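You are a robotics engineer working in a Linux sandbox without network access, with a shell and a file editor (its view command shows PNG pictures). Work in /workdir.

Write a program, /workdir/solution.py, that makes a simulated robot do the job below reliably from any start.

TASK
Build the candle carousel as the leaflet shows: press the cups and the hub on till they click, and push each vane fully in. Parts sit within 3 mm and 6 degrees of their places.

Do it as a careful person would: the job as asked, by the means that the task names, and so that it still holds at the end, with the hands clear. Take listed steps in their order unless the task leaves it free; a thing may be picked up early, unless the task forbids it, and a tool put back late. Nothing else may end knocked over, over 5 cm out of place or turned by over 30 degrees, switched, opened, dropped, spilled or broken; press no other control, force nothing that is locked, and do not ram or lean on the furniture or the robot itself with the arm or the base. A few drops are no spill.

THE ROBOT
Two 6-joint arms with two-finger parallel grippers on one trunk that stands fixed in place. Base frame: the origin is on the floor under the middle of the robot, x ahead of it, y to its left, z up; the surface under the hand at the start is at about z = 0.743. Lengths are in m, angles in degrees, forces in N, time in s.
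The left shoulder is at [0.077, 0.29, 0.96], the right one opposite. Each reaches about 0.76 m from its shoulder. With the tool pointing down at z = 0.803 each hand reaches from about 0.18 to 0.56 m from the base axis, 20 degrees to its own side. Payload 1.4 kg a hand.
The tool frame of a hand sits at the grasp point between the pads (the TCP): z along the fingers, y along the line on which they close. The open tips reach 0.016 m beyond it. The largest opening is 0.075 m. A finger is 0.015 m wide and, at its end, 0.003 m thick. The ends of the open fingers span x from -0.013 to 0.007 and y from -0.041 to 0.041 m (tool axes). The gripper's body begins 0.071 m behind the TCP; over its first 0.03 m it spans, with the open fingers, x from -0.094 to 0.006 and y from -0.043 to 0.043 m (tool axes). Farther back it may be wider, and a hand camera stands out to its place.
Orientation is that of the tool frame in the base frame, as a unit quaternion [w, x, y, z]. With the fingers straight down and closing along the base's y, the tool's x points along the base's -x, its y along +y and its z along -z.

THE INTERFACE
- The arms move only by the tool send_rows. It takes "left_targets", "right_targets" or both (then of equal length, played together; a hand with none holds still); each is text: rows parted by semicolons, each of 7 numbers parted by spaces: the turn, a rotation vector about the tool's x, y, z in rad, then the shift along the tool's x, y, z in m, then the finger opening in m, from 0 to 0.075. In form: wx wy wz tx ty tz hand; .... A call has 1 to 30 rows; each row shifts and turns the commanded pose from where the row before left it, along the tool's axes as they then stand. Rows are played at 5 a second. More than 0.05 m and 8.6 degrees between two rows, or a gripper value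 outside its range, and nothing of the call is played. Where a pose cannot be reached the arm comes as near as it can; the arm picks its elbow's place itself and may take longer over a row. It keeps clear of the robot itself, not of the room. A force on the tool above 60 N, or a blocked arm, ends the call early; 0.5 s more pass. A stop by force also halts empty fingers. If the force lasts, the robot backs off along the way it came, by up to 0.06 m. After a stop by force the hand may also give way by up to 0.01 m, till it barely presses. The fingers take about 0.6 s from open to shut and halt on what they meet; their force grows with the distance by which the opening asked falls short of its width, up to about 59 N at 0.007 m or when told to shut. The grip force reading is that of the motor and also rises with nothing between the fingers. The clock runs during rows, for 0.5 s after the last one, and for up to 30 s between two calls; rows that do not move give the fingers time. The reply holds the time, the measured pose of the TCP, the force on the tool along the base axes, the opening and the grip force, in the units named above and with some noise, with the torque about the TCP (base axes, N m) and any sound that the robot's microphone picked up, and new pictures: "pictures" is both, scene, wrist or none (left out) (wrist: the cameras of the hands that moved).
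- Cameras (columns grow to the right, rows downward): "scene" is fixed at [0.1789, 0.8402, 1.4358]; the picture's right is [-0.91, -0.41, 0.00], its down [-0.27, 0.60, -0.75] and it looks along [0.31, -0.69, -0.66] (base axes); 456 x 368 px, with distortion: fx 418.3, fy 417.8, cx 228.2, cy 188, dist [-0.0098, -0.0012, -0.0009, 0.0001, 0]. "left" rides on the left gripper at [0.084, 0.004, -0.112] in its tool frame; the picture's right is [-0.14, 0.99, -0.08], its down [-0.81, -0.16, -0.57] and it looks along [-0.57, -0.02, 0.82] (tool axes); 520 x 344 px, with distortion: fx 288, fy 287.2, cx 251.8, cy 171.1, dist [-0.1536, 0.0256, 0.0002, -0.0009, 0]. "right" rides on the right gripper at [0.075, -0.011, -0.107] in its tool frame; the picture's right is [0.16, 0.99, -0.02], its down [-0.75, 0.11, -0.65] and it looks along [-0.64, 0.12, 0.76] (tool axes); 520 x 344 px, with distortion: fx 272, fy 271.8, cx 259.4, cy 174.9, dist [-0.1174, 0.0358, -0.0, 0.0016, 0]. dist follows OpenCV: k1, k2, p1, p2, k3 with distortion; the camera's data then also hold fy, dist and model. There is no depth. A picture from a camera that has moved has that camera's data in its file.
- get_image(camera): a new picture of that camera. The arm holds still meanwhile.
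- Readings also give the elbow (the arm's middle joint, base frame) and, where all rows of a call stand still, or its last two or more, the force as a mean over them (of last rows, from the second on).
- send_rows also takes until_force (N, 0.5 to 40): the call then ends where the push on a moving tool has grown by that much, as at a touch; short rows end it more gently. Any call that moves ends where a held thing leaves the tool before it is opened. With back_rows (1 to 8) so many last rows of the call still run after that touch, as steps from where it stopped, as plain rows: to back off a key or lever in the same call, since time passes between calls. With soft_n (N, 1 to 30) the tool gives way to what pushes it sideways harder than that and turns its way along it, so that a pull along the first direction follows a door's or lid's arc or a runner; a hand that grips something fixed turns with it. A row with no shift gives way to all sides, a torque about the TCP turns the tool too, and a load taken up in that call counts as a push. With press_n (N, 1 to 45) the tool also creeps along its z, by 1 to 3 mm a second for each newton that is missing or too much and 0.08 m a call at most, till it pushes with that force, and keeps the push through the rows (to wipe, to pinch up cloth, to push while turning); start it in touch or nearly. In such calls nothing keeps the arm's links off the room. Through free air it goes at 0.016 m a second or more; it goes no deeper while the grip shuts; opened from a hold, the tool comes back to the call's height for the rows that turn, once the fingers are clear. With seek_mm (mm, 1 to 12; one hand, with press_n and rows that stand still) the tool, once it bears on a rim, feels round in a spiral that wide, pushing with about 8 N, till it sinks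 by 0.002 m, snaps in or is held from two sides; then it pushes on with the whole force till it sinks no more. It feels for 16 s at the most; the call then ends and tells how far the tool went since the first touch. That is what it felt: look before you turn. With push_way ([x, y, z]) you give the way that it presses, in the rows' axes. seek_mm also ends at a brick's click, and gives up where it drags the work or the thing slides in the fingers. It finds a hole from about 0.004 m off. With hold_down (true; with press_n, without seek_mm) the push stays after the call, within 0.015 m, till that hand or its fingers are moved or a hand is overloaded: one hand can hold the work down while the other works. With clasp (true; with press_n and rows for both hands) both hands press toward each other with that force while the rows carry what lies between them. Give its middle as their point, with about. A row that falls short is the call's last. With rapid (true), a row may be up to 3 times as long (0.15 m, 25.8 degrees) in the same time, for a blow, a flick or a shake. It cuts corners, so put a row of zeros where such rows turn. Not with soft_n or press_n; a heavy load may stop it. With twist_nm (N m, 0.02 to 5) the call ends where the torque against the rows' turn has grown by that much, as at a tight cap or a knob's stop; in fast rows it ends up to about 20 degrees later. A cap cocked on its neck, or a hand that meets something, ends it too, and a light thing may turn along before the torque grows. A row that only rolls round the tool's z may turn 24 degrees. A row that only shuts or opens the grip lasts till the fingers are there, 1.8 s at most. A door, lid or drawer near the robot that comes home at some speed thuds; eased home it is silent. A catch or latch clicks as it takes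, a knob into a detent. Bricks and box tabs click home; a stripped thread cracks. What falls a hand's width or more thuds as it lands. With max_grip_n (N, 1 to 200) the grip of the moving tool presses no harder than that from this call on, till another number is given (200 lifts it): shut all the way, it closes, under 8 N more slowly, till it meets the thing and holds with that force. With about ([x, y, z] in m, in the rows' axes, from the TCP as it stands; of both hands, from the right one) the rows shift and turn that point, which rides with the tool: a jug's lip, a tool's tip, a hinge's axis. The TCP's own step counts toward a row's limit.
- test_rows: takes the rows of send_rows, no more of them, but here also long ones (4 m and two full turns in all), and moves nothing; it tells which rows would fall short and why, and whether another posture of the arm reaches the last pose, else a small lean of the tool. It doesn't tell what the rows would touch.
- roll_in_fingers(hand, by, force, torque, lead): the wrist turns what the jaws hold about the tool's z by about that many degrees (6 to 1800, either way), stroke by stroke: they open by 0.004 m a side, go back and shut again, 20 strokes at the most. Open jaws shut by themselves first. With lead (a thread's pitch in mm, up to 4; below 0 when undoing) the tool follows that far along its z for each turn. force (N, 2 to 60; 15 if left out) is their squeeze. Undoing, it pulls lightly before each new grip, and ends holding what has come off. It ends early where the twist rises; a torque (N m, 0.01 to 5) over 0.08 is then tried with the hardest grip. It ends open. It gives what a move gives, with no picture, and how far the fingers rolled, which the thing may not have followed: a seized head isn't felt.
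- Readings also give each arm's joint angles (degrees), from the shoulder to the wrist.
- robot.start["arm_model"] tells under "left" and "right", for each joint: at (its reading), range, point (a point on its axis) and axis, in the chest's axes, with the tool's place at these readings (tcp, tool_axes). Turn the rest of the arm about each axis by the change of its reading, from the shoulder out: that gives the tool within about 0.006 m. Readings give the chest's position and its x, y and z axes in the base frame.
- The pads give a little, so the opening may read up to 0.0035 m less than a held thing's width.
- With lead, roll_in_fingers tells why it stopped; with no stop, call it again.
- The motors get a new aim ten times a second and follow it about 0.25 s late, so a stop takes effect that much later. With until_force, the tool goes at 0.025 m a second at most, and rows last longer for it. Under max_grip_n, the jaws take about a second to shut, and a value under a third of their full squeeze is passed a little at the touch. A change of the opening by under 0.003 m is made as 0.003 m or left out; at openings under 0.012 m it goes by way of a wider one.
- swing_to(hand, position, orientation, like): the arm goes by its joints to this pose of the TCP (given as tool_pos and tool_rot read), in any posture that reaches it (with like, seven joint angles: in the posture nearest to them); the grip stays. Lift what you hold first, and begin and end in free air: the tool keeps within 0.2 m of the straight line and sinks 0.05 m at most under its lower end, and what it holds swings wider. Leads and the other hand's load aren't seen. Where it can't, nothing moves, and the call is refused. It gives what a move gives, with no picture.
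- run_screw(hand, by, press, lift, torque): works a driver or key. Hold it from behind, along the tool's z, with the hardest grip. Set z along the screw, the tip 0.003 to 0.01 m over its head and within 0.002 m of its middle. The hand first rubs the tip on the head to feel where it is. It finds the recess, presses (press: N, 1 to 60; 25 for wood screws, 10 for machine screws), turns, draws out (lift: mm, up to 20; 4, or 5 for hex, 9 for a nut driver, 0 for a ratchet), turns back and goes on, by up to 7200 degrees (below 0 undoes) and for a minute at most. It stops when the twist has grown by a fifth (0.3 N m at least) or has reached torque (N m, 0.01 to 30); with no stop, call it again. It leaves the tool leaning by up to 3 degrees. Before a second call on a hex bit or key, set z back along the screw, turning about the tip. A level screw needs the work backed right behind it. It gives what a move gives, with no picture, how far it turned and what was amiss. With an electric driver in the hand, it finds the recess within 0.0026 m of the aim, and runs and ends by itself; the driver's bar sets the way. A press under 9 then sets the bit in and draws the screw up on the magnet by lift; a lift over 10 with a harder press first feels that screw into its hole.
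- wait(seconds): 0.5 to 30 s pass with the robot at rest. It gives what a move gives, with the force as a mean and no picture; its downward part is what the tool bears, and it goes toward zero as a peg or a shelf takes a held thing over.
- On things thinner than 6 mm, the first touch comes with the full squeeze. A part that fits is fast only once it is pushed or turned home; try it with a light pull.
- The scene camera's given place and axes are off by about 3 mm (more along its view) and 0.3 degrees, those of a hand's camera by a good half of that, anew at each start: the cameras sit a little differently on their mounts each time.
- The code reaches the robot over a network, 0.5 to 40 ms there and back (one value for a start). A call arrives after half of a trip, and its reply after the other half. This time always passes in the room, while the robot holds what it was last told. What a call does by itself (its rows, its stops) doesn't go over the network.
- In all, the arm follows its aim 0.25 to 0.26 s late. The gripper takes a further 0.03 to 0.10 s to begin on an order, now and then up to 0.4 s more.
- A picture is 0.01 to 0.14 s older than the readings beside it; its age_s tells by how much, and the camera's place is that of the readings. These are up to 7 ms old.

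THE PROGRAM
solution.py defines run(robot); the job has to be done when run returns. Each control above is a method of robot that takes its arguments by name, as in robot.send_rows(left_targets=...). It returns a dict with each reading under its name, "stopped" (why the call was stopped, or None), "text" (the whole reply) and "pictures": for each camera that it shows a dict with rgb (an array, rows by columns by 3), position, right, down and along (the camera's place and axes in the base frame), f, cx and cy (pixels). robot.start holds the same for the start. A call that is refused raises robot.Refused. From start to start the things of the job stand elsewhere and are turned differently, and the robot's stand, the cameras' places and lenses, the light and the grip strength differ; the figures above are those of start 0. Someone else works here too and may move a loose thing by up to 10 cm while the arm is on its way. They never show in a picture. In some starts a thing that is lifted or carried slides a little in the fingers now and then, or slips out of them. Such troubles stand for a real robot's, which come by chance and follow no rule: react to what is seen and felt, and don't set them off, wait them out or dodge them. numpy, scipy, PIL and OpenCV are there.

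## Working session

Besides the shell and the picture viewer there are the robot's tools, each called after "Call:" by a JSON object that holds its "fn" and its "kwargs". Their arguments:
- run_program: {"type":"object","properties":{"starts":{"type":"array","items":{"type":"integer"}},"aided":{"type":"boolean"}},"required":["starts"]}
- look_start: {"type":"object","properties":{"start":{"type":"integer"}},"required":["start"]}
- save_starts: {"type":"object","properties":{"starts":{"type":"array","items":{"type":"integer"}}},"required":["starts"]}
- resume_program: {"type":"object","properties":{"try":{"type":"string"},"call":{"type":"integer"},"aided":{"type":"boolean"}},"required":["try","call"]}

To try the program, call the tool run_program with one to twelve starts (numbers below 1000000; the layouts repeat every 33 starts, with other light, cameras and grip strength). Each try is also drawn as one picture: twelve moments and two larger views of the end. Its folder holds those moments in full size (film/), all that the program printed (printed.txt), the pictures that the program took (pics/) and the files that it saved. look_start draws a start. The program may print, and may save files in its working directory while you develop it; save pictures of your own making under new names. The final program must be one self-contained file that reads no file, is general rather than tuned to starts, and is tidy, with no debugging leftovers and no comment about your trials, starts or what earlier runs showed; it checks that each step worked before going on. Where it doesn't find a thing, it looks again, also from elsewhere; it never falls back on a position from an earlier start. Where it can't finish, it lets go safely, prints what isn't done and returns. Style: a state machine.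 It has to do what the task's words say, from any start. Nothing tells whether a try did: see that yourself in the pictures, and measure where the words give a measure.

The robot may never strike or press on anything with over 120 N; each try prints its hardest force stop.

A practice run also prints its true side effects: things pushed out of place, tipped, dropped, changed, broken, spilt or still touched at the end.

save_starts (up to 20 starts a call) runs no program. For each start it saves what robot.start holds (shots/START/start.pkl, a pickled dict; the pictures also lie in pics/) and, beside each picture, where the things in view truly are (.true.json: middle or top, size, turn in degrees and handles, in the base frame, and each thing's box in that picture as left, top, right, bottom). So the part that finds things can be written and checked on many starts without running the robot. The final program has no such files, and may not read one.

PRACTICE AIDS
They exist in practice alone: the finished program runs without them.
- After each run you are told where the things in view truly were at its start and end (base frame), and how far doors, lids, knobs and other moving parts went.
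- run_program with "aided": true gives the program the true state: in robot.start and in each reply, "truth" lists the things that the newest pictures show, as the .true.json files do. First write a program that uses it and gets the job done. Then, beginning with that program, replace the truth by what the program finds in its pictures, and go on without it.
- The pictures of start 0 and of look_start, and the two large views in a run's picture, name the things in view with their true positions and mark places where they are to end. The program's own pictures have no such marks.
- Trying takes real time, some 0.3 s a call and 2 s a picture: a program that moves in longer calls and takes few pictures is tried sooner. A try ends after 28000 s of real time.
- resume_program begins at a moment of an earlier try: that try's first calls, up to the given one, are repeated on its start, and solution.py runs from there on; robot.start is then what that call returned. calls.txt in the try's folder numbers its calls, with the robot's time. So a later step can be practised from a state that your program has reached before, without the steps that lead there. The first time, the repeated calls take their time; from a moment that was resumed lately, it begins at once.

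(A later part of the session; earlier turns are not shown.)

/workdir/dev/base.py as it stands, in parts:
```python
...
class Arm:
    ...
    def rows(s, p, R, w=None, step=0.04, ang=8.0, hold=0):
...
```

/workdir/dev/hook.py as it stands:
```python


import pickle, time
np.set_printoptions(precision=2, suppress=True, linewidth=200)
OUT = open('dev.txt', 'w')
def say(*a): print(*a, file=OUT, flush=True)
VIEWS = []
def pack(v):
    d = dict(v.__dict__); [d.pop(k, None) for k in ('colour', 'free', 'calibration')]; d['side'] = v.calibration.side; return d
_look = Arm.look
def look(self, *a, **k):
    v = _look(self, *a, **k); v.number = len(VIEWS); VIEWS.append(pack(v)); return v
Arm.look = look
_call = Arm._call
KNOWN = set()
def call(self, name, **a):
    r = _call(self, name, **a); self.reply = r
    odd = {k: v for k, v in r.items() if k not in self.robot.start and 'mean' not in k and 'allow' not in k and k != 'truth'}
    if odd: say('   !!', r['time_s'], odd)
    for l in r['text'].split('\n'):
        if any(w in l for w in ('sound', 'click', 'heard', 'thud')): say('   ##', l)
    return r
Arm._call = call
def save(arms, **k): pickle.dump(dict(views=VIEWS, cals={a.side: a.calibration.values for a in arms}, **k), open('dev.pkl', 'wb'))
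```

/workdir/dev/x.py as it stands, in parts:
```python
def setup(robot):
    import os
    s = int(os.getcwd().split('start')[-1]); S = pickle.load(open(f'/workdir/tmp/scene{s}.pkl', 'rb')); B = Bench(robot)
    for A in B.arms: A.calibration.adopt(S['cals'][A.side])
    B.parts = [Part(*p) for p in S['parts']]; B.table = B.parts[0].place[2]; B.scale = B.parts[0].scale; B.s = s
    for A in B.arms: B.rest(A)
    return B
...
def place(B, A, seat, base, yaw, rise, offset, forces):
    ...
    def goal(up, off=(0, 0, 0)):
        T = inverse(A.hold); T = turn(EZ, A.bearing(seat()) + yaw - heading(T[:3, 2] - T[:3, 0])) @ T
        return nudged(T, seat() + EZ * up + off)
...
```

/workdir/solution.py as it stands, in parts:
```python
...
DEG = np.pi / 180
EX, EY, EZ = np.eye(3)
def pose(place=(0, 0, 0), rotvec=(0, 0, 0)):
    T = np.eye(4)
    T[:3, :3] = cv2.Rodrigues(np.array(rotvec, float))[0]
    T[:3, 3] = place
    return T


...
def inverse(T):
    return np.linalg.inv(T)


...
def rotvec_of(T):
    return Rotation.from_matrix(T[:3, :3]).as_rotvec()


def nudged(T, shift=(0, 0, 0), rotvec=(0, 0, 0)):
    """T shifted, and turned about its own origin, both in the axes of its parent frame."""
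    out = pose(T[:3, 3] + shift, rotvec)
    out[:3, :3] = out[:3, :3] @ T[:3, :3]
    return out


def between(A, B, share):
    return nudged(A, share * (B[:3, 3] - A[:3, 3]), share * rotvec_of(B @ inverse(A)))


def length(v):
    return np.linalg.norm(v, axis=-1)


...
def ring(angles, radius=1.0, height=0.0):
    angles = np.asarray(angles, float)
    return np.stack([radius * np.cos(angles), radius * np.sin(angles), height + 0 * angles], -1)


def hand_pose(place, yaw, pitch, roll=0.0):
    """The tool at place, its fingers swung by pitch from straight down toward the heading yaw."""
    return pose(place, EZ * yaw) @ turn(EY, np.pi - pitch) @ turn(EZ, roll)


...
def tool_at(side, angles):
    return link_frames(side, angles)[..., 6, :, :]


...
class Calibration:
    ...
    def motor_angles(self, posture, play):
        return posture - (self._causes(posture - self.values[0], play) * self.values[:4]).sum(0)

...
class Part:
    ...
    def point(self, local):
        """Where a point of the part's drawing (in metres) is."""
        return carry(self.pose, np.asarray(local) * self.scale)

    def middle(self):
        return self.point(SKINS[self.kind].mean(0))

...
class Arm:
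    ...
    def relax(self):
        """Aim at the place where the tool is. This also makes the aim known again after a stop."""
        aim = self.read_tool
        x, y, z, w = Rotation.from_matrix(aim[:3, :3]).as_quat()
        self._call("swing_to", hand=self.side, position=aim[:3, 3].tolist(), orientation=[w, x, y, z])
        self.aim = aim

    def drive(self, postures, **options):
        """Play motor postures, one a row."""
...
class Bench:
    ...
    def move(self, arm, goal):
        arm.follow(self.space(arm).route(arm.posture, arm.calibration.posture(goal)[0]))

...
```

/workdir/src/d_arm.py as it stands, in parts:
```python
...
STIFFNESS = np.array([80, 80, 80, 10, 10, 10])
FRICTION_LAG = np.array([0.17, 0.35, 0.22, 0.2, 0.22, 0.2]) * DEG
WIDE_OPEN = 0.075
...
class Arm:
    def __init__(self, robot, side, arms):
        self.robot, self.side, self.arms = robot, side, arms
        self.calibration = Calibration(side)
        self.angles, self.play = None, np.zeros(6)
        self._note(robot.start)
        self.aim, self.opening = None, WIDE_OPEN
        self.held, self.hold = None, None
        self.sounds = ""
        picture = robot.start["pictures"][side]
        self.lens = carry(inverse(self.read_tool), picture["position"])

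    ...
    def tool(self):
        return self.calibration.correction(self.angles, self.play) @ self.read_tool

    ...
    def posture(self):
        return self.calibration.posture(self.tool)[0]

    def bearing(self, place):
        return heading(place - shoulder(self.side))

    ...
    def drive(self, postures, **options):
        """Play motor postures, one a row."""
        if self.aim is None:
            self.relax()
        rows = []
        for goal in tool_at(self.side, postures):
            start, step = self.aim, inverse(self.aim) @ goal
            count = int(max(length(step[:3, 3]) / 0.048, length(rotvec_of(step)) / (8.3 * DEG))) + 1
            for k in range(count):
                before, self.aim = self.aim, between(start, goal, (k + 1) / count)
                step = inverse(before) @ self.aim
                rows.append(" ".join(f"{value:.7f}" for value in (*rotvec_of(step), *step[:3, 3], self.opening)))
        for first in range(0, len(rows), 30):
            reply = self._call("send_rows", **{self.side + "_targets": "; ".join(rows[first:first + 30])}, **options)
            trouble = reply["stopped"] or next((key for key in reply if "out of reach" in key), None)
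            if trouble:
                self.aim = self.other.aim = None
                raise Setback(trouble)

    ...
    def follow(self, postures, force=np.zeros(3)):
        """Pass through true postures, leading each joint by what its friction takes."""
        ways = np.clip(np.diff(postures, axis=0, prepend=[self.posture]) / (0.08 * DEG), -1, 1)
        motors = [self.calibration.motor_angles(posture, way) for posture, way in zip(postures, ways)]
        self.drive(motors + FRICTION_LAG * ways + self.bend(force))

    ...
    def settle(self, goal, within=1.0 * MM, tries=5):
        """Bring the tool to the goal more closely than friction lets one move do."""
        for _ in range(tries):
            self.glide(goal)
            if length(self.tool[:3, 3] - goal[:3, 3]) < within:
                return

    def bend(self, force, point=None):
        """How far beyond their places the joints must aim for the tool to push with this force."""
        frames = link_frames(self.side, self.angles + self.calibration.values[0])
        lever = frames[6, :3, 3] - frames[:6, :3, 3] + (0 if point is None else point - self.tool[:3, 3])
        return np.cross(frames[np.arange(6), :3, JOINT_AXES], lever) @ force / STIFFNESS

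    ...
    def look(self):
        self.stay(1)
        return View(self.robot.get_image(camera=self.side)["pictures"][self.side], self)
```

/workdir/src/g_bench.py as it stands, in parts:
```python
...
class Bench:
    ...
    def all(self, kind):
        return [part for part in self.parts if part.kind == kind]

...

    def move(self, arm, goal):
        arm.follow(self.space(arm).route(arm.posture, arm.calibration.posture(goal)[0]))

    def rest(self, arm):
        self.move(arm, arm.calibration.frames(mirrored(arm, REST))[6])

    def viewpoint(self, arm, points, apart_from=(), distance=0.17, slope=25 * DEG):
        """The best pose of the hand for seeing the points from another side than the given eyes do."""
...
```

View /workdir/tmp/a.png

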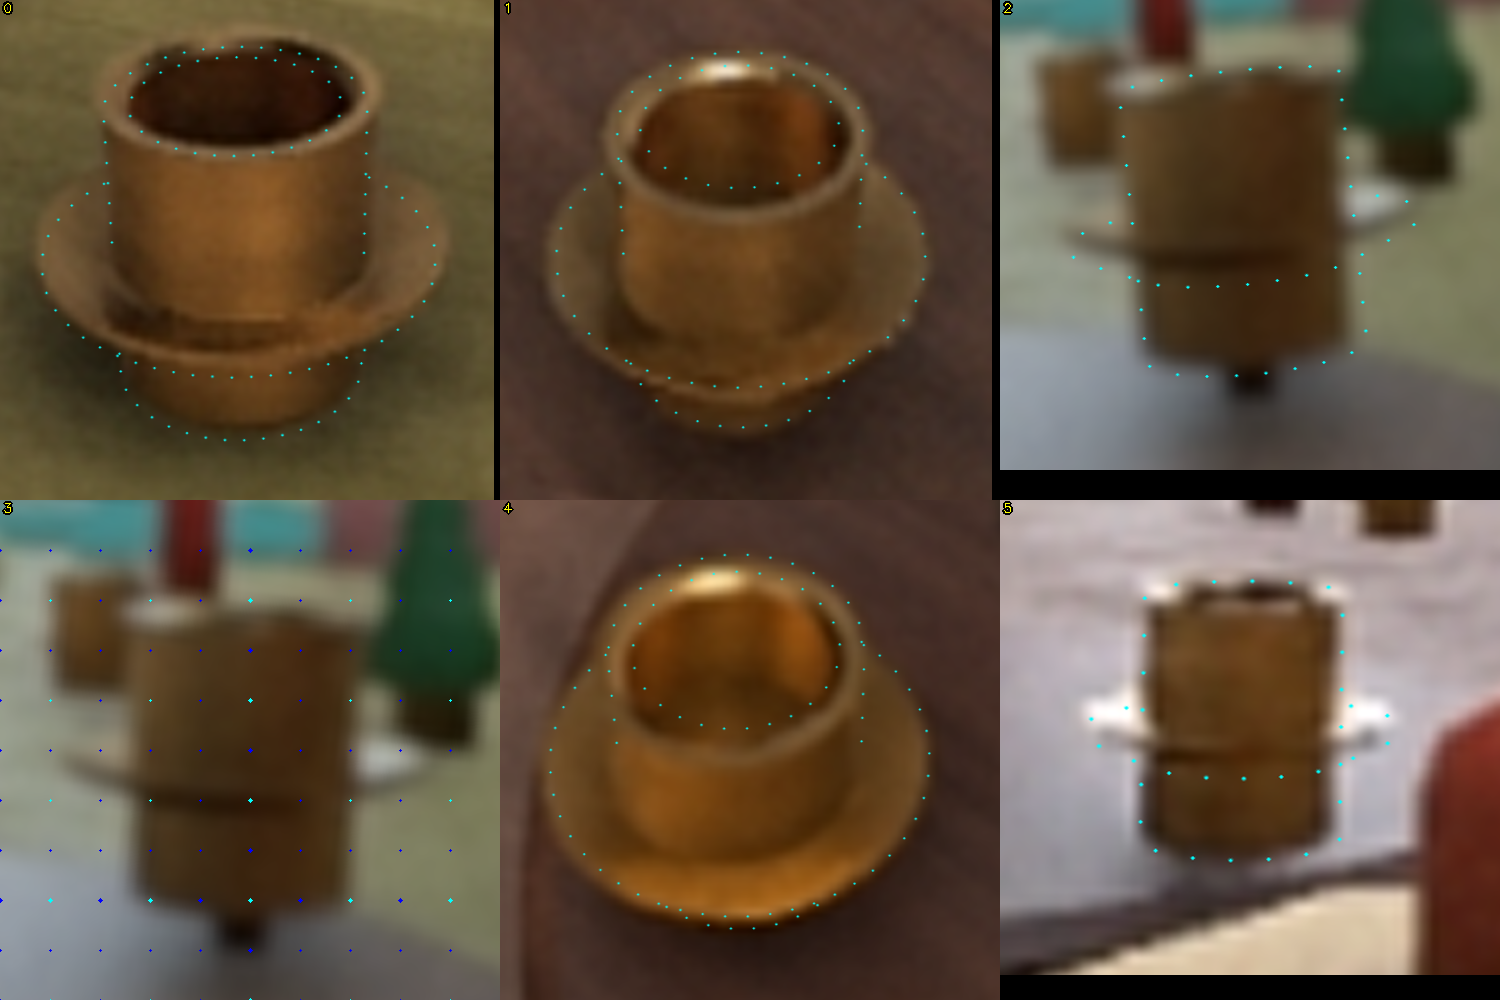

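```bash
cd /workdir && cat dev/e7.py && cat > dev/e11.py <<'E'
def run(robot):
    B = setup(robot); A = B.arms[1]; rng = np.random.default_rng(1); R = {}
    for T0 in (hand_pose((0.40, -0.1, 0.88), 0.5, 0.4), hand_pose((0.55, -0.42, 0.88), 0, 0.7)):
        B.move(A, T0); q0 = A.angles
        # staircase: slow ramp in all joints
        A.drive([q0 - 1.5 * DEG] * 2); A.drive([q0 - 0.7 * DEG, q0]); L = []
        for k in list(range(0, 10)) + list(range(10, -14, -1)): A.drive([q0 + k * 0.1 * DEG]); L.append(np.r_[k * 0.1, (A.angles - q0) / DEG])
        R.setdefault('stairs', []).append(L); L = []
        for amp in (0.5, 0.8, 1.2, 2, 4):
            for n in (1, 4):
                for way in (1, -1):
                    A.drive([q0 + way * 1 * DEG, q0 - way * amp * DEG, q0 - way * amp * DEG]); A.drive(np.linspace(q0 - way * amp * DEG, q0, n + 1)[1:]); L.append(np.r_[amp * way, n, (A.angles - q0) / DEG])
        R.setdefault('steps', []).append(L); L = []
        for rep in (1, 2):
            for amp, n in ((0.9, 8), (0.9, 14)):
                for t in range(4):
                    q = q0 + rng.normal(0, 0.3, 6) * DEG
                    A.drive([q + (-1) ** k * amp * DEG * (1 - k / n) for k in range(n + 1) for _ in range(rep)]); L.append(np.r_[rep, n, (A.angles - q) / DEG, (A.read_tool - tool_at('right', q))[:3, 3] * 1000])
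        R.setdefault('wiggle', []).append(L)
    for k, v in R.items(): say(k); say(np.hstack(v))
E
cat src/*.py dev/hook.py dev/x.py dev/e11.py > solution.py
```

```text
def run(robot):
    import os
    print(os.path.exists('/workdir/tmp/cal2.pkl'), os.getcwd())
    R = Arm(robot, 'right')
    try:
        T = hand_pose((0.5, -0.36, 0.85), -0.1, 30 * DEG); R.swing(T); R.send([T], opening=0.0)
        a = posture_for('right', T)[0]
        steps = np.r_[np.arange(0, 1.21, 0.1), np.arange(1.1, -1.21, -0.1), np.arange(-1.1, 0.6, 0.1)]
        for x in steps: R.joints([a + x * DEG * np.array([1, 1, -1, 1, 1, 1])], 'loop')
        R.send([nudged(T, (0, 0, -0.08))], 'down')
        for d in np.arange(0.084, 0.125, 0.004): R.send([nudged(T, (0, 0, -d))] * 3, 'press')
        for d in np.arange(0.12, 0.07, -0.008): R.send([nudged(T, (0, 0, -d))] * 3, 'release')
        P = nudged(T, (0, 0, -0.08)); R.send([P], 'up')
        R.send([P] * 15, 'press_n', press_n=20, push_way=list(-P[2, :3]))
        R.send([P] * 3, 'after'); R.send([nudged(P, (0, 0, 0.03))] * 3, 'lift'); R.swing(nudged(P, (0, 0, 0.03)))
        R.send([P], 'up')
        R.send([nudged(P, (0, 0, -0.03))], 'until', until_force=5)
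        R.send([R.aim] * 3, 'after'); R.send([P] * 3, 'lift'); R.swing(P)
        R.send([P] * 15, 'seek', press_n=15, seek_mm=3, push_way=list(-P[2, :3]))
        R.send([P] * 3, 'after'); R.swing(R.read_tool); R.swing(nudged(P, (0, 0, 0.03)))
    finally: save()
```

Call:
{"fn": "run_program", "kwargs": {"starts": [9], "aided": true}}

```text
start 9: the program ran to its end; ended at 294 s after 190 calls; force stops 0; side effects: none; picture: runs/016_start9/film.png
truly, at the start (base frame, m): carousel foot middle [0.432, -0.005, 0.779], turned -84.0 degrees; carousel spindle middle [0.53, -0.249, 0.842], turned 175.0 degrees; little fir middle [0.287, -0.253, 0.774], turned 8.0 degrees; little fir middle [0.362, 0.246, 0.774], turned 151.0 degrees; little fir middle [0.218, -0.363, 0.774], turned -58.0 degrees; red candle middle [0.257, 0.315, 0.777], turned 89.0 degrees; red candle middle [0.246, -0.06, 0.777], turned 171.0 degrees; red candle middle [0.49, -0.365, 0.777], turned 16.0 degrees; red candle middle [0.41, -0.45, 0.777], turned -53.0 degrees; fan vane middle [0.446, 0.296, 0.761], turned -90.0 degrees; fan vane middle [0.509, 0.295, 0.761], turned -90.0 degrees; fan vane middle [0.572, 0.295, 0.761], turned -90.0 degrees; fan vane middle [0.445, 0.174, 0.761], turned -90.0 degrees; fan vane middle [0.508, 0.174, 0.761], turned -90.0 degrees; fan vane middle [0.571, 0.173, 0.761], turned -90.0 degrees; candle cup middle [0.408, -0.261, 0.758], turned -119.0 degrees
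truly, at the end (base frame, m): carousel foot middle [0.432, -0.005, 0.779], turned -84.0 degrees; carousel spindle middle [0.53, -0.249, 0.842], turned 175.0 degrees; little fir middle [0.287, -0.253, 0.774], turned 8.0 degrees; little fir middle [0.362, 0.246, 0.774], turned 151.0 degrees; little fir middle [0.218, -0.363, 0.774], turned -58.0 degrees; red candle middle [0.257, 0.315, 0.777], turned 89.0 degrees; red candle middle [0.246, -0.06, 0.777], turned 171.0 degrees; red candle middle [0.49, -0.365, 0.777], turned 16.0 degrees; red candle middle [0.41, -0.45, 0.777], turned -53.0 degrees; fan vane middle [0.446, 0.296, 0.761], turned -90.0 degrees; fan vane middle [0.509, 0.295, 0.761], turned -90.0 degrees; fan vane middle [0.572, 0.295, 0.761], turned -90.0 degrees; fan vane middle [0.445, 0.174, 0.761], turned -90.0 degrees; fan vane middle [0.508, 0.174, 0.761], turned -90.0 degrees; candle cup middle [0.408, -0.261, 0.758], turned -119.0 degrees; candle cup middle [0.282, -0.369, 0.758], turned -122.0 degrees
```

```bash
cd /workdir && cat runs/016_start9/dev.txt | sed 's/  */ /g; s/0\././g' | cut -c1-170
```

```text
stairs
[[ . -.1 -.54 .03 -.46 -.35 -.23 . .02 -.55 -.14 -.46 -.44 -.02]
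 [ .1 .01 -.06 .04 .25 -.3 -.03 .1 -.16 -.35 -.08 .43 -.08 .05]
 [ .2 .08 -.07 .1 .17 -.22 .06 .2 .15 -.3 .18 .08 -.2 .08]
 [ .3 .2 -.11 .32 .16 -.1 .21 .3 .21 -.23 .26 .44 -.06 .26]
 [ .4 .26 .24 .38 .38 .21 .23 .4 .26 .09 .27 .66 .09 .42]
 [ .5 .2 .23 .48 .34 .46 .34 .5 .43 .12 .41 .6 .11 .46]
 [ .6 .42 .22 .92 .18 .35 .45 .6 .41 .26 .58 .63 .45 .65]
 [ .7 .48 .35 .87 .25 .6 .56 .7 .69 .27 .78 .59 .24 .84]
 [ .8 .72 .44 .94 .6 .45 .67 .8 .73 .35 .88 .59 .4 .91]
 [ .9 .78 .79 .86 .73 .68 .78 .9 .87 .35 1.02 .94 .37 .86]
 [ 1. .7 .78 1.22 .75 1.05 .79 1. .96 .3 1.43 .52 .69 .94]
 [ .9 .69 .76 1.13 .87 1.06 .78 .9 .82 .45 1.2 .84 .73 .79]
 [ .8 .76 .64 1.13 .64 .93 .8 .8 .97 .41 .96 .85 .54 1.03]
 [ .7 .86 .71 .79 .77 .61 .84 .7 .67 .45 .48 1.18 .75 .82]
 [ .6 .7 .76 .31 .95 .69 .82 .6 .68 .43 .54 .9 .57 .79]
 [ .5 .55 .64 .49 .51 .73 .77 .5 .61 .39 .64 .71 .72 .55]
 [ .4 .57 .73 .39 .49 .5 .62 .4 .55 .45 .09 1.04 .42 .53]
 [ .3 .51 .76 -.06 .68 .45 .56 .3 .43 .38 .24 .68 .37 .3 ]
 [ .2 .39 .64 .06 .6 .36 .4 .2 .21 .32 .21 .41 .4 .37]
 [ .1 .41 .58 -.1 .43 .14 .26 .1 .25 .36 .08 .23 .18 .11]
 [ . .1 .59 -.35 .55 .23 -.06 . .07 .28 -.18 .44 .28 .11]
 [-.1 .1 .28 -.19 .14 .07 -.11 -.1 .1 .21 -.05 .03 -.15 .15]
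 [-.2 -.21 .25 -.18 .08 .04 -.32 -.2 -.03 .17 -.34 .27 -.08 .18]
 [-.3 -.28 .15 -.19 -.17 .03 -.16 -.3 -.17 .12 -.35 .08 -.01 -.03]
 [-.4 -.41 -.06 -.16 -.31 -.09 -.46 -.4 -.36 -.11 -.34 -.12 -.17 -.11]
 [-.5 -.51 -.01 -.47 -.15 -.08 -.55 -.5 -.41 -.16 -.54 . -.28 -.31]
 [-.6 -.59 -.15 -.42 -.49 -.28 -.69 -.6 -.47 -.42 -.34 -.36 -.52 -.3 ]
 [-.7 -.58 -.33 -.47 -.48 -.75 -.57 -.7 -.73 -.54 -.44 -.26 -.34 -.71]
 [-.8 -.83 -.32 -.59 -.62 -.6 -.79 -.8 -.67 -.5 -.59 -.37 -.86 -.59]
 [-.9 -.9 -.54 -.7 -.74 -.69 -.89 -.9 -.79 -.61 -.93 -.27 -.73 -.86]
 [-1. -.94 -.7 -.73 -.82 -1. -.89 -1. -.91 -.69 -.82 -.59 -.84 -.87]
 [-1.1 -.95 -.76 -1.02 -.84 -.98 -.93 -1.1 -1.04 -.87 -.91 -.72 -.95 -1.13]
 [-1.2 -.94 -.93 -1.08 -1.2 -1.1 -1.12 -1.2 -.91 -.87 -1.35 -.92 -1.49 -1.02]
 [-1.3 -1.2 -1.06 -1.05 -1.22 -1.04 -1.25 -1.3 -1.16 -.91 -1.4 -.98 -1.39 -1.22]]
steps
[[ .5 1. .1 -.17 -.23 -.19 -.1 .06 .5 1. .02 .07 -.66 .53 -.3 .16]
 [-.5 1. -.09 .09 .13 .22 .22 .23 -.5 1. .43 .24 -.08 .36 -.32 .37]
 [ .5 4. -.26 -.32 .17 -.19 .04 -.39 .5 4. .01 -.09 .19 -.32 -.33 .04]
 [-.5 4. .03 .12 .33 .05 -.04 .29 -.5 4. .22 -.23 .05 .38 -.08 .17]
 [ .8 1. -.29 -.36 .14 -.13 -.22 -.34 .8 1. -.24 -.49 -.29 .11 -.18 -.11]
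 [-.8 1. .02 .12 .79 -.09 .51 -.08 -.8 1. .14 .15 .36 .37 .09 .32]
 [ .8 4. -.16 -.37 .23 -.47 -.36 -.15 .8 4. -.16 -.39 -.26 .04 -.4 . ]
 [-.8 4. .12 .48 .16 .02 .17 .06 -.8 4. .23 .41 -.23 .47 .05 .17]
 [ 1.2 1. .06 -.37 -.43 -.1 -.69 .11 1.2 1. -.17 -.44 -.71 .51 -.54 .07]
 [-1.2 1. .24 .83 -.15 .6 .15 .34 -1.2 1. .28 .83 -.71 .88 -.03 .4 ]
 [ 1.2 4. -.03 -.24 -.36 -.07 -.53 -.17 1.2 4. .1 -.58 -.36 .19 -.53 -.14]
 [-1.2 4. .22 .31 .26 -.04 .22 .06 -1.2 4. .17 .47 -.23 .89 .02 .29]
 [ 2. 1. -.31 -.39 .09 -.52 -.36 -.3 2. 1. -.17 -.4 -1.05 .32 -.54 -.24]
 [-2. 1. .15 .21 .92 -.26 .3 .26 -2. 1. .15 .65 -.33 .95 .18 .44]
 [ 2. 4. -.15 -.55 .36 -.52 -.4 -.15 2. 4. -.14 -.3 -.37 .08 -.33 -.2 ]
 [-2. 4. .09 .47 .23 .22 .26 -.04 -2. 4. -.08 .16 .37 .52 .38 .31]
 [ 4. 1. -.47 -.56 .3 -.48 -.13 -.52 4. 1. -.27 -.67 .07 -.51 -.44 -.07]
 [-4. 1. -.17 .54 -.2 .54 .45 -.14 -4. 1. .32 .5 -.51 1.05 .16 .5 ]
 [ 4. 4. -.17 -.29 .68 -1.14 -.31 -.03 4. 4. -.04 -.16 -.74 -.03 -.64 .07]
 [-4. 4. .23 .53 .38 .14 .11 .19 -4. 4. .24 .69 -.6 .64 -.1 .49]]
wiggle
[[ 1. 8. -.11 .12 .25 -.17 .03 -.19 -.38 -1.13 -1.91 1. 8. .19 .05 -.26 .37 -.37 .19 .17 .75 .3 ]
 [ 1. 8. -.16 -.05 .37 -.28 -.07 -.1 -.13 -1.66 -1.32 1. 8. .07 -.01 -.2 .45 -.16 .23 -.51 .47 .28]
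 [ 1. 8. -.04 -.26 .59 -.35 -.15 -.2 -.93 -1.54 -.97 1. 8. .01 -.09 -.28 .47 -.33 .27 -.29 -.58 1.34]
 [ 1. 8. -.05 -.13 .41 -.22 -.05 -.03 -.83 -1.1 -1.03 1. 8. .05 .02 -.24 .29 -.19 .05 .15 -.09 .6 ]
 [ 1. 14. -.16 -.01 .17 -. .09 -.06 -.42 -1.24 -.84 1. 14. .03 . -.48 .6 -.11 .03 .31 -.13 1.65]
 [ 1. 14. .07 -.03 .11 .02 -.1 .18 -.73 -.04 -.36 1. 14. .01 .05 -.15 .29 -.11 .13 -.35 -.03 -.16]
 [ 1. 14. -.06 -.12 .1 -.01 -.05 .02 -.08 -.65 .28 1. 14. -.02 .16 -.69 .76 -.4 .08 .36 -1.46 1.17]
 [ 1. 14. -.12 .07 .11 -.1 -.02 .01 .21 -.91 -.88 1. 14. .04 -.05 -.69 .74 -.34 .08 .85 -.8 3.04]
 [ 2. 8. .01 .15 -.1 .04 -.03 -.08 .24 .06 -.52 2. 8. -.03 .22 -.65 .5 -.07 -.14 1.18 -.97 1.06]
 [ 2. 8. . .03 -.09 .15 -.17 .13 .11 -.4 .12 2. 8. .14 -.14 -.4 .42 -.28 .1 .85 .31 2.67]
 [ 2. 8. -.02 .04 -.06 .11 -.16 -.02 .14 -.63 -.13 2. 8. .02 .16 -.56 .46 -.28 .16 .89 -.83 1.03]
 [ 2. 8. .13 .09 -.18 .1 -.19 -.04 .25 .51 .21 2. 8. .06 .08 -.14 .12 -.36 .07 .14 -.56 -.19]
 [ 2. 14. -.07 .31 -.04 .08 .02 .16 -.34 -.56 -1.94 2. 14. . .07 -.58 .74 -.11 -.04 .23 -.38 1.42]
 [ 2. 14. -.04 .19 -.05 -.12 .05 -.15 .54 .06 -.88 2. 14. .09 -.16 -.4 .41 -.27 .19 .84 -.11 2.92]
 [ 2. 14. -.01 .05 . -.1 -.13 .12 .48 -.12 -.26 2. 14. -.04 .25 -.9 .77 -.25 -. 1.32 -1.54 1.72]
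 [ 2. 14. .03 .13 -.08 -.04 -.16 .18 .45 .13 -.43 2. 14. .01 -.02 -.54 .49 -.26 -.08 .89 -1.04 2.37]]
```

```bash
cd /workdir && cat > dev/e11.py <<'E'
def run(robot):
    B = setup(robot); A = B.arms[1]; rng = np.random.default_rng(1); R = {}
    B.move(A, hand_pose((0.55, -0.42, 0.88), 0, 0.7)); A.relax(); q0 = A.angles; T0 = tool_at('right', q0); j0 = np.array(A.reply['right_joint angles'])
    def st(tag): say(tag, (A.read_tool - T0)[:3, 3] * 1000, rotvec_of(A.read_tool @ inverse(T0)) / DEG, np.array(A.reply['right_joint angles']) - j0)
    for k in range(5): A._call('send_rows', right_targets='0 0 0 0 0 0 0.075'); st('zero')
    for k in range(5): A.drive([q0]); st('same')
    for k in range(6): A.drive([q0 + (-1) ** k * 0.003 * DEG]); st('tiny')
    for k in range(6): A.drive([q0 + (-1) ** k * 0.05 * DEG]); st('small')
    for k in range(5):
        A.drive([q0 - 2 * DEG] * 3); A.drive([q0 - 1 * DEG, q0]); st('step'); A._call('wait', seconds=1); st('   wait')
    A.relax(); st('relax'); A.relax(); st('relax')
E
cat src/*.py dev/hook.py dev/x.py dev/e11.py > solution.py
```

```text
(no output)
```

Call:
{"fn": "run_program", "kwargs": {"starts": [9], "aided": true}}

```text
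start 9: the program ran to its end; ended at 46 s after 45 calls; force stops 0; side effects: none; picture: runs/017_start9/film.png
truly, at the start (base frame, m): carousel foot middle [0.432, -0.005, 0.779], turned -84.0 degrees; carousel spindle middle [0.53, -0.249, 0.842], turned 175.0 degrees; little fir middle [0.287, -0.253, 0.774], turned 8.0 degrees; little fir middle [0.362, 0.246, 0.774], turned 151.0 degrees; little fir middle [0.218, -0.363, 0.774], turned -58.0 degrees; red candle middle [0.257, 0.315, 0.777], turned 89.0 degrees; red candle middle [0.246, -0.06, 0.777], turned 171.0 degrees; red candle middle [0.49, -0.365, 0.777], turned 16.0 degrees; red candle middle [0.41, -0.45, 0.777], turned -53.0 degrees; fan vane middle [0.446, 0.296, 0.761], turned -90.0 degrees; fan vane middle [0.509, 0.295, 0.761], turned -90.0 degrees; fan vane middle [0.572, 0.295, 0.761], turned -90.0 degrees; fan vane middle [0.445, 0.174, 0.761], turned -90.0 degrees; fan vane middle [0.508, 0.174, 0.761], turned -90.0 degrees; fan vane middle [0.571, 0.173, 0.761], turned -90.0 degrees; candle cup middle [0.408, -0.261, 0.758], turned -119.0 degrees
truly, at the end (base frame, m): carousel foot middle [0.432, -0.005, 0.779], turned -84.0 degrees; carousel spindle middle [0.53, -0.249, 0.842], turned 175.0 degrees; little fir middle [0.287, -0.253, 0.774], turned 8.0 degrees; little fir middle [0.362, 0.246, 0.774], turned 151.0 degrees; little fir middle [0.218, -0.363, 0.774], turned -58.0 degrees; red candle middle [0.257, 0.315, 0.777], turned 89.0 degrees; red candle middle [0.246, -0.06, 0.777], turned 171.0 degrees; red candle middle [0.49, -0.365, 0.777], turned 16.0 degrees; red candle middle [0.41, -0.45, 0.777], turned -53.0 degrees; fan vane middle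 [0.446, 0.296, 0.761], turned -90.0 degrees; fan vane middle [0.509, 0.295, 0.761], turned -90.0 degrees; fan vane middle [0.572, 0.295, 0.761], turned -90.0 degrees; fan vane middle [0.445, 0.174, 0.761], turned -90.0 degrees; fan vane middle [0.508, 0.174, 0.761], turned -90.0 degrees; candle cup middle [0.408, -0.261, 0.758], turned -119.0 degrees; candle cup middle [0.282, -0.369, 0.758], turned -122.0 degrees
```

```bash
cd /workdir && cat runs/017_start9/dev.txt | sed 's/  */ /g; s/\b0\././g' | cut -c1-170
```

```text
zero [-.1 -.3 . ] [-. . .] [-.1 . . . . -.1 -.1]
zero [ . -.4 . ] [-. . .] [-.1 . . . . -.1 -.1]
zero [ . -.4 . ] [-. . .] [-.1 . . . . -.1 -.1]
zero [ . -.4 . ] [-. . .] [-.1 . . . . -.1 -.1]
zero [ . -.4 . ] [-. . .] [-.1 . . . . -.1 -.1]
same [ . -.4 . ] [-. . .] [-.1 . . . . -.1 -.1]
same [ . -.4 . ] [-. . .] [-.1 . . . . -.1 -.1]
same [ . -.4 . ] [-. . .] [-.1 . . . . -.1 -.1]
same [ . -.4 . ] [-. . .] [-.1 . . . . -.1 -.1]
same [ . -.4 . ] [-. . .] [-.1 . . . . -.1 -.1]
tiny [ . -.4 . ] [-. . .] [-.1 . . . . -.1 -.1]
tiny [ . -.4 . ] [-. . .] [-.1 . . . . -.1 -.1]
tiny [ . -.4 . ] [-. . .] [-.1 . . . . -.1 -.1]
tiny [ . -.4 . ] [-. . .] [-.1 . . . . -.1 -.1]
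tiny [ . -.4 . ] [-. . .] [-.1 . . . . -.1 -.1]
tiny [ . -.4 . ] [-. . .] [-.1 . . . . -.1 -.1]
small [ .2 .1 -.1] [-. . .] [ . . . . -.1 -.1 . ]
small [ . -.2 .1] [-. . .] [-.1 . . . . -.1 -.1]
small [-.7 .7 -1.4] [. .11 . ] [ . . . .3 -.3 -.1 . ]
small [-.9 .4 -1.3] [.07 .25 .15] [ . . . .2 -.1 -.1 -.1]
small [-.9 .4 -1.1] [.07 .1 .15] [ . . . .2 -.1 -.1 -.1]
small [-.9 -. -1.3] [. .25 . ] [-.1 . . .2 . -.1 -.1]
step [ 2.4 -4.2 4.2] [-.78 -.86 .06] [-.4 -.2 . -.2 -.5 .1 -.6]
 wait [ 2. -4.2 4.4] [-.73 -.71 -.04] [-.4 -.3 . -.2 -.4 .1 -.6]
step [ 2.9 -4.6 7.4] [-.55 -.97 -.22] [-.4 -.4 . -.6 . . -.3]
 wait [ 3. -3.3 5.7] [-.48 -.72 -.07] [-.2 -.2 . -.6 -.1 .1 -.3]
step [ 4. -4.2 5.2] [-.7 -.97 -.15] [-.3 -.1 . -.7 -.3 .2 -.4]
 wait [ 3.8 -4.1 5.2] [-.7 -.86 -.15] [-.3 -.1 . -.7 -.3 .1 -.4]
step [ 1. -4.7 4.2] [-.74 -.86 -.04] [-.5 -.5 . .3 -.7 -.1 -.6]
 wait [ .1 -3.4 3.1] [-.48 -.61 -.06] [-.4 -.4 . .2 -.4 . -.4]
step [ 2.2 -1.9 3.3] [-.65 -.86 -.26] [ . -.4 . .2 -.9 .4 -.1]
 wait [ 2.1 -2. 3.6] [-.65 -.86 -.26] [ . -.4 . .2 -.9 .3 . ]
relax [ 1.9 -2.7 3.8] [-.62 -.97 -.36] [-.1 -.4 . .3 -.9 .4 . ]
relax [ 1.8 -2.7 3.8] [-.62 -.97 -.36] [-.1 -.4 . .3 -.9 .4 . ]
```

```bash
cd /workdir && cat > dev/e11.py <<'E'
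def run(robot):
    B = setup(robot); A = B.arms[1]; rng = np.random.default_rng(1); R = {}
    B.move(A, hand_pose((0.5, -0.42, 0.93), 0, 0.7)); A.relax(); q = A.angles; d = np.array([1, 1, -1, 1, 1, 1]) * DEG
    q = q + d; A.drive([q])
    for n in (30, 10, 4, 2, 1):
        L = []
        for k in range(12):
            A.drive(np.linspace(q, q + 0.12 * d, n + 1)[1:]); q = q + 0.12 * d; T0 = tool_at('right', q)
            L.append(np.r_[(A.read_tool - T0)[:3, 3] * 1000, rotvec_of(A.read_tool @ inverse(T0)) / DEG, (A.angles - q) / DEG])
        say(n, 'row mm', length((tool_at('right', q + 0.12 * d / n) - T0)[:3, 3]) * 1000); say(np.array(L)[:, [0, 1, 2, 6, 7, 8, 9]].T); say('sd', np.std(L, 0))
E
cat src/*.py dev/hook.py dev/x.py dev/e11.py > solution.py
```

```text
(no output)
```

Call:
{"fn": "run_program", "kwargs": {"starts": [9], "aided": true}}

```text
start 9: the program ran to its end; ended at 155 s after 67 calls; force stops 0; side effects: none; picture: runs/018_start9/film.png
truly, at the start (base frame, m): carousel foot middle [0.432, -0.005, 0.779], turned -84.0 degrees; carousel spindle middle [0.53, -0.249, 0.842], turned 175.0 degrees; little fir middle [0.287, -0.253, 0.774], turned 8.0 degrees; little fir middle [0.362, 0.246, 0.774], turned 151.0 degrees; little fir middle [0.218, -0.363, 0.774], turned -58.0 degrees; red candle middle [0.257, 0.315, 0.777], turned 89.0 degrees; red candle middle [0.246, -0.06, 0.777], turned 171.0 degrees; red candle middle [0.49, -0.365, 0.777], turned 16.0 degrees; red candle middle [0.41, -0.45, 0.777], turned -53.0 degrees; fan vane middle [0.446, 0.296, 0.761], turned -90.0 degrees; fan vane middle [0.509, 0.295, 0.761], turned -90.0 degrees; fan vane middle [0.572, 0.295, 0.761], turned -90.0 degrees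; fan vane middle [0.445, 0.174, 0.761], turned -90.0 degrees; fan vane middle [0.508, 0.174, 0.761], turned -90.0 degrees; fan vane middle [0.571, 0.173, 0.761], turned -90.0 degrees; candle cup middle [0.408, -0.261, 0.758], turned -119.0 degrees
truly, at the end (base frame, m): carousel foot middle [0.432, -0.005, 0.779], turned -84.0 degrees; carousel spindle middle [0.53, -0.249, 0.842], turned 175.0 degrees; little fir middle [0.287, -0.253, 0.774], turned 8.0 degrees; little fir middle [0.362, 0.246, 0.774], turned 151.0 degrees; little fir middle [0.218, -0.363, 0.774], turned -58.0 degrees; red candle middle [0.257, 0.315, 0.777], turned 89.0 degrees; red candle middle [0.246, -0.06, 0.777], turned 171.0 degrees; red candle middle [0.49, -0.365, 0.777], turned 16.0 degrees; red candle middle [0.41, -0.45, 0.777], turned -53.0 degrees; fan vane middle [0.446, 0.296, 0.761], turned -90.0 degrees; fan vane middle [0.509, 0.295, 0.761], turned -90.0 degrees; fan vane middle [0.572, 0.295, 0.761], turned -90.0 degrees; fan vane middle [0.445, 0.174, 0.761], turned -90.0 degrees; fan vane middle [0.508, 0.174, 0.761], turned -90.0 degrees; candle cup middle [0.408, -0.261, 0.758], turned -119.0 degrees; candle cup middle [0.282, -0.369, 0.758], turned -122.0 degrees
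```

```bash
cd /workdir && cat runs/018_start9/dev.txt | sed 's/  */ /g; s/\b0\././g' | cut -c1-170
```

```text
30 row mm .047735458839272854
[[ -.98 -1.24 -1.19 -1.54 -1.88 -2.62 -2.65 -2.98 -3.21 -3.93 -3.64 -4.05]
 [ -1.98 -2.93 -3.67 -5.22 -6.27 -7.22 -8.67 -10.52 -11.87 -13.12 -12.98 -15.73]
 [ .77 1.63 2.18 2.34 2.99 3.14 3.39 3.64 3.79 4.14 4.88 5.53]
 [ -.11 -.45 -.6 -.75 -1.13 -1.37 -1.49 -1.71 -1.96 -2.27 -2.42 -2.69]
 [ -.25 -.42 -.36 -.45 -.5 -.61 -.66 -.65 -.56 -.57 -.69 -.76]
 [ .17 .35 .13 .25 .25 .4 .45 .36 .2 .11 .26 .23]
 [ -.03 -.24 -.02 -.16 -.13 -.18 -.3 -.2 -.01 .23 -.04 -.01]]
sd [1.06 4.31 1.29 .22 .36 .33 .79 .14 .1 .13 .89 .74]
10 row mm .142734683104807
[[ -4.26 -3.76 -3.85 -4.24 -3.73 -3.31 -2.89 -2.16 -1.82 -1.99 -1.44 -1.6 ]
 [-15.79 -16.84 -17.3 -18.36 -18.92 -19.08 -19.94 -20.31 -20.37 -19.33 -19.8 -20.66]
 [ 5.17 4.52 4.76 3.7 3.54 2.98 2.31 3.05 3.08 1.72 1.25 1.58]
 [ -2.82 -2.93 -2.96 -3.06 -3.07 -3.07 -3.11 -3.07 -3.06 -3.11 -3.15 -3.2 ]
 [ -.79 -.49 -.6 -.48 -.45 -.26 -.13 -.21 -.15 -.05 .1 -.04]
 [ .41 .09 .22 .23 .27 .1 .08 .1 .01 .23 .12 .28]
 [ -.2 .01 -.13 -.1 -.32 -.21 -.36 -.56 -.53 -.76 -.79 -.96]]
sd [1.02 1.48 1.22 .17 .1 .26 .1 .25 .11 .3 .2 .15]
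4 row mm .35554836191813166
[[ -1.14 -1.09 -1.42 -1.56 -1.19 -1.01 -.63 -.44 -.45 -.46 -1.36 -.75]
 [-21.33 -22.5 -21.26 -21.73 -20.9 -22.37 -20.84 -22.31 -21.78 -21.95 -21.93 -21.5 ]
 [ 2.01 1.64 1.67 1.79 1.72 2.34 3.07 3.59 4.01 4.33 3.35 4.06]
 [ -3.27 -3.43 -3.28 -3.31 -3.26 -3.36 -3.25 -3.36 -3.26 -3.24 -3.44 -3.33]
 [ .1 .2 .05 -. .19 .18 .12 .05 -.12 -.17 -.02 -.08]
 [ -.05 -.09 .1 .14 -.16 -.32 -.33 -.32 -.14 -.14 -.19 -.24]
 [ -.68 -.7 -.76 -.78 -.45 -.34 -.33 -.43 -.59 -.56 -.28 -.33]]
sd [.38 .53 1. .11 .11 .13 .07 .12 .15 .17 .15 .08]
2 row mm .708299295265318
[[ -1.04 -1.33 -1.21 -1.19 -2.26 -2.33 -2.59 -2.15 -1.6 -1.65 -1.79 -1.73]
 [-21.87 -22.65 -23.32 -23.29 -24.07 -23.24 -23.72 -23.5 -23.87 -23.95 -23.93 -23.4 ]
 [ 4.38 4.8 4.81 4.92 3.53 4.24 4.25 4.16 4.26 4.07 4.67 3.58]
 [ -3.36 -3.41 -3.47 -3.48 -3.64 -3.48 -3.55 -3.43 -3.53 -3.49 -3.47 -3.56]
 [ -.25 -.18 -.24 -.32 -.15 -.22 -.17 -.22 -.19 -.21 -.4 -.08]
 [ -.03 -.34 -.22 -.08 -.14 -.26 -.4 -.28 -.27 -.22 -.04 -.28]
 [ -.5 -.04 -.22 -.37 -.06 .19 .44 .21 .04 . -.13 .12]]
sd [.48 .6 .43 .13 .17 .1 .07 .08 .11 .25 .15 .13]
1 row mm 1.4105223882961249
[[ -1.57 -1.7 -1.52 -1.44 -.76 -1.67 -1.38 -1.38 -1.08 -2.17 -2.26 -2.44]
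 [-23.68 -22.86 -23.44 -23.92 -22.69 -23.37 -22.85 -22.73 -22.81 -22.39 -22.17 -22.04]
 [ 4.48 4.28 4.38 3.47 4.07 4.27 4.26 4.25 4.34 3.93 4.32 4.51]
 [ -3.57 -3.42 -3.47 -3.54 -3.36 -3.49 -3.37 -3.37 -3.42 -3.37 -3.27 -3.31]
 [ -.19 -.31 -.39 -.31 -.3 -.46 -.48 -.5 -.45 -.43 -.57 -.61]
 [ -.29 -.08 .05 .16 .02 .21 .24 .27 .22 .14 .23 .28]
 [ .13 -.04 -.25 -.42 -.37 -.34 -.42 -.43 -.46 -.03 -.06 -.06]]
sd [.47 .56 .27 .07 .12 .08 .09 .12 .16 .2 .11 .1 ]
```

```bash
cd /workdir
python3 - <<'E'
p='src/d_arm.py'; s=open(p).read()
s=s.replace("""                before, self.aim = self.aim, between(start, goal, (k + 1) / count)
                step = inverse(before) @ self.aim
                rows.append(" ".join(f"{value:.7f}" for value in (*rotvec_of(step), *step[:3, 3], self.opening)))
""","""                step = inverse(self.aim) @ between(start, goal, (k + 1) / count)
                row = np.r_[rotvec_of(step), step[:3, 3], self.opening].round(4)
                self.aim = self.aim @ pose(row[3:6], row[:3])
                rows.append(" ".join(f"{value:.4f}" for value in row))
""")
open(p,'w').write(s)
E
cat > dev/e11.py <<'E'
def run(robot):
    B = setup(robot); A = B.arms[1]; rng = np.random.default_rng(1); R = {}
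    for T0 in (hand_pose((0.40, -0.1, 0.88), 0.5, 0.4), hand_pose((0.55, -0.42, 0.88), 0, 0.7)):
        for lead, width, gain in ((1, .08, 0), (1, .25, 0), (0.6, .08, 0), (0.6, .2, 0.3), (0, .1, 0.7), (1, .25, .3)):
            B.move(A, T0); trim = np.zeros(6); L = []
            for k in range(-3, 12):
                G = nudged(T0, -EZ * 0.0015 * max(k, 0)); q = A.calibration.posture(G)[0]; way = np.clip((q - A.posture) / (width * DEG), -1, 1)
                A.drive([A.calibration.motor_angles(q, way) + FRICTION_LAG * lead * way + trim]); trim += gain * (q - A.posture)
                if k >= 0: L.append(np.r_[(A.tool - G)[:3, 3] * 1000, (A.posture - q) / DEG])
            L = np.array(L); say(lead, width, gain, 'rms xy %.2f' % np.sqrt((L[:, :2] ** 2).sum(1).mean()), L.mean(0), L.std(0))
E
cat src/*.py dev/hook.py dev/x.py dev/e11.py > solution.py
```

```text
(no output)
```

Call:
{"fn": "run_program", "kwargs": {"starts": [9], "aided": true}}

```text
start 9: the program ran to its end; ended at 154 s after 196 calls; force stops 0; side effects: none; picture: runs/019_start9/film.png
truly, at the start (base frame, m): carousel foot middle [0.432, -0.005, 0.779], turned -84.0 degrees; carousel spindle middle [0.53, -0.249, 0.842], turned 175.0 degrees; little fir middle [0.287, -0.253, 0.774], turned 8.0 degrees; little fir middle [0.362, 0.246, 0.774], turned 151.0 degrees; little fir middle [0.218, -0.363, 0.774], turned -58.0 degrees; red candle middle [0.257, 0.315, 0.777], turned 89.0 degrees; red candle middle [0.246, -0.06, 0.777], turned 171.0 degrees; red candle middle [0.49, -0.365, 0.777], turned 16.0 degrees; red candle middle [0.41, -0.45, 0.777], turned -53.0 degrees; fan vane middle [0.446, 0.296, 0.761], turned -90.0 degrees; fan vane middle [0.509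, 0.295, 0.761], turned -90.0 degrees; fan vane middle [0.572, 0.295, 0.761], turned -90.0 degrees; fan vane middle [0.445, 0.174, 0.761], turned -90.0 degrees; fan vane middle [0.508, 0.174, 0.761], turned -90.0 degrees; fan vane middle [0.571, 0.173, 0.761], turned -90.0 degrees; candle cup middle [0.408, -0.261, 0.758], turned -119.0 degrees
truly, at the end (base frame, m): carousel foot middle [0.432, -0.005, 0.779], turned -84.0 degrees; carousel spindle middle [0.53, -0.249, 0.842], turned 175.0 degrees; little fir middle [0.287, -0.253, 0.774], turned 8.0 degrees; little fir middle [0.362, 0.246, 0.774], turned 151.0 degrees; little fir middle [0.218, -0.363, 0.774], turned -58.0 degrees; red candle middle [0.257, 0.315, 0.777], turned 89.0 degrees; red candle middle [0.246, -0.06, 0.777], turned 171.0 degrees; red candle middle [0.49, -0.365, 0.777], turned 16.0 degrees; red candle middle [0.41, -0.45, 0.777], turned -53.0 degrees; fan vane middle [0.446, 0.296, 0.761], turned -90.0 degrees; fan vane middle [0.509, 0.295, 0.761], turned -90.0 degrees; fan vane middle [0.572, 0.295, 0.761], turned -90.0 degrees; fan vane middle [0.445, 0.174, 0.761], turned -90.0 degrees; fan vane middle [0.508, 0.174, 0.761], turned -90.0 degrees; candle cup middle [0.408, -0.261, 0.758], turned -119.0 degrees; candle cup middle [0.282, -0.369, 0.758], turned -122.0 degrees
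```

```bash
cd /workdir && cat runs/019_start9/dev.txt | sed 's/  */ /g; s/\b0\././g' | cut -c1-170
```

```text
1 .08 0 rms xy 1.05 [-.38 -.71 -.26 -.08 -.02 .06 .08 .06 -.05] [.55 .38 .71 .02 .1 .21 .24 .04 .06]
1 .25 0 rms xy .87 [-.19 -.61 -.06 -.09 -.04 .06 .04 .08 -.09] [.46 .36 .68 .04 .09 .19 .21 .05 .07]
.6 .08 0 rms xy .72 [-.21 -.32 .89 -.05 -.16 .01 .13 .06 -.03] [.44 .42 .51 .07 .09 .13 .18 .07 .07]
.6 .2 .3 rms xy .74 [ .12 .17 .33 -. -.01 -.06 .04 .03 -. ] [.58 .41 .94 .08 .1 .14 .15 .11 .06]
0 .1 .7 rms xy .94 [ .09 -.02 .48 -.01 -.06 -.02 .04 -. -.02] [.77 .54 1.17 .06 .14 .17 .27 .14 .13]
1 .25 .3 rms xy .64 [-.07 -.05 .14 .01 -.02 -. .03 -.03 .01] [.5 .38 .74 .08 .14 .08 .14 .16 .05]
1 .08 0 rms xy .76 [-.21 -.14 -.21 -.02 .05 -.1 .17 -.03 .02] [.4 .6 .81 .07 .11 .19 .25 .15 .08]
1 .25 0 rms xy .78 [-.33 -.05 -.26 -.03 .01 .01 .05 .03 .07] [.53 .46 .61 .06 .13 .21 .23 .09 .04]
.6 .08 0 rms xy .68 [-.37 .11 .25 .02 -.07 .01 .11 -.08 .11] [.36 .43 .83 .06 .12 .15 .18 .15 .06]
.6 .2 .3 rms xy .57 [ .1 -.09 .49 .01 -.07 .02 -.04 -.04 .02] [.48 .28 .76 .02 .1 .17 .2 .06 .02]
0 .1 .7 rms xy 1.22 [ .19 -.06 .7 .01 -.08 -. -.02 -.03 .02] [1.11 .48 1.59 .04 .14 .27 .22 .06 .06]
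1 .25 .3 rms xy .84 [-.08 .08 .22 .01 -.04 .01 .02 -. .03] [.77 .32 1.06 .07 .1 .24 .3 .16 .06]
```

```bash
cd /workdir && python3 - <<'E'
p='src/d_arm.py'; s=open(p).read()
s=s.replace("FRICTION_LAG = np.array([0.17, 0.35, 0.22, 0.2, 0.22, 0.2]) * DEG","FRICTION_LAG = np.array([0.15, 0.31, 0.16, 0.16, 0.19, 0.16]) * DEG")
s=s.replace("prepend=[self.posture]) / (0.08 * DEG)","prepend=[self.posture]) / (0.18 * DEG)")
s=s.replace("self.drive(motors + FRICTION_LAG * ways + self.bend(force))","self.drive(motors + FRICTION_LAG * ways + self.trim + self.bend(force))")
s=s.replace("self.angles, self.play = None, np.zeros(6)","self.angles, self.play, self.trim = None, np.zeros(6), np.zeros(6)")
s=s.replace("""            if length(self.tool[:3, 3] - goal[:3, 3]) < within:
                return
""","""            if length(self.tool[:3, 3] - goal[:3, 3]) < within:
                return
            self.trim = np.clip(self.trim + 0.3 * (self.calibration.posture(goal)[0] - self.posture), -DEG, DEG)
""")
open(p,'w').write(s)
p='src/g_bench.py'; s=open(p).read()
s=s.replace("""    def move(self, arm, goal):
""","""    def move(self, arm, goal):
        arm.trim = np.zeros(6)
""")
open(p,'w').write(s)
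E
cat > dev/e12.py <<'E'
def run(robot):
    B = setup(robot); sets = []
    try:
        for kind in ('cup', 'cup', 'candle', 'fir', 'hub', 'spindle', 'foot', 'vane'):
            done = [s[0] for s in sets]
            part = min((p for p in B.all(kind) if B.parts.index(p) not in done), key=lambda p: abs(p.place[0] - 0.47)); A = B.arms[int(part.place[1] < 0)]; ids = []
            targets = [part.middle()]
            if kind == 'spindle': targets = [part.point((0, 0, .015)), part.point((0, 0, .17))]
            if kind == 'foot': targets = [part.point((0, 0, .03)), part.point((0, 0, .02)) - 0.08 * ring(A.bearing(part.place))]
            for t in targets:
                eyes = []
                for slope in (70, 45, 20, 5, 30):
                    T = B.viewpoint(A, t[None], eyes[-1:], 0.15, slope * DEG); B.move(A, T); v = A.look(); ids.append(v.number); eyes.append(v.eye)
            sets.append((B.parts.index(part), ids)); B.rest(A)
    finally: save(B.arms, parts=[(p.kind, p.pose, p.scale) for p in B.parts], sets=sets)
E
cat src/*.py dev/hook.py dev/x.py dev/e12.py > solution.py
```

```text
(no output)
```

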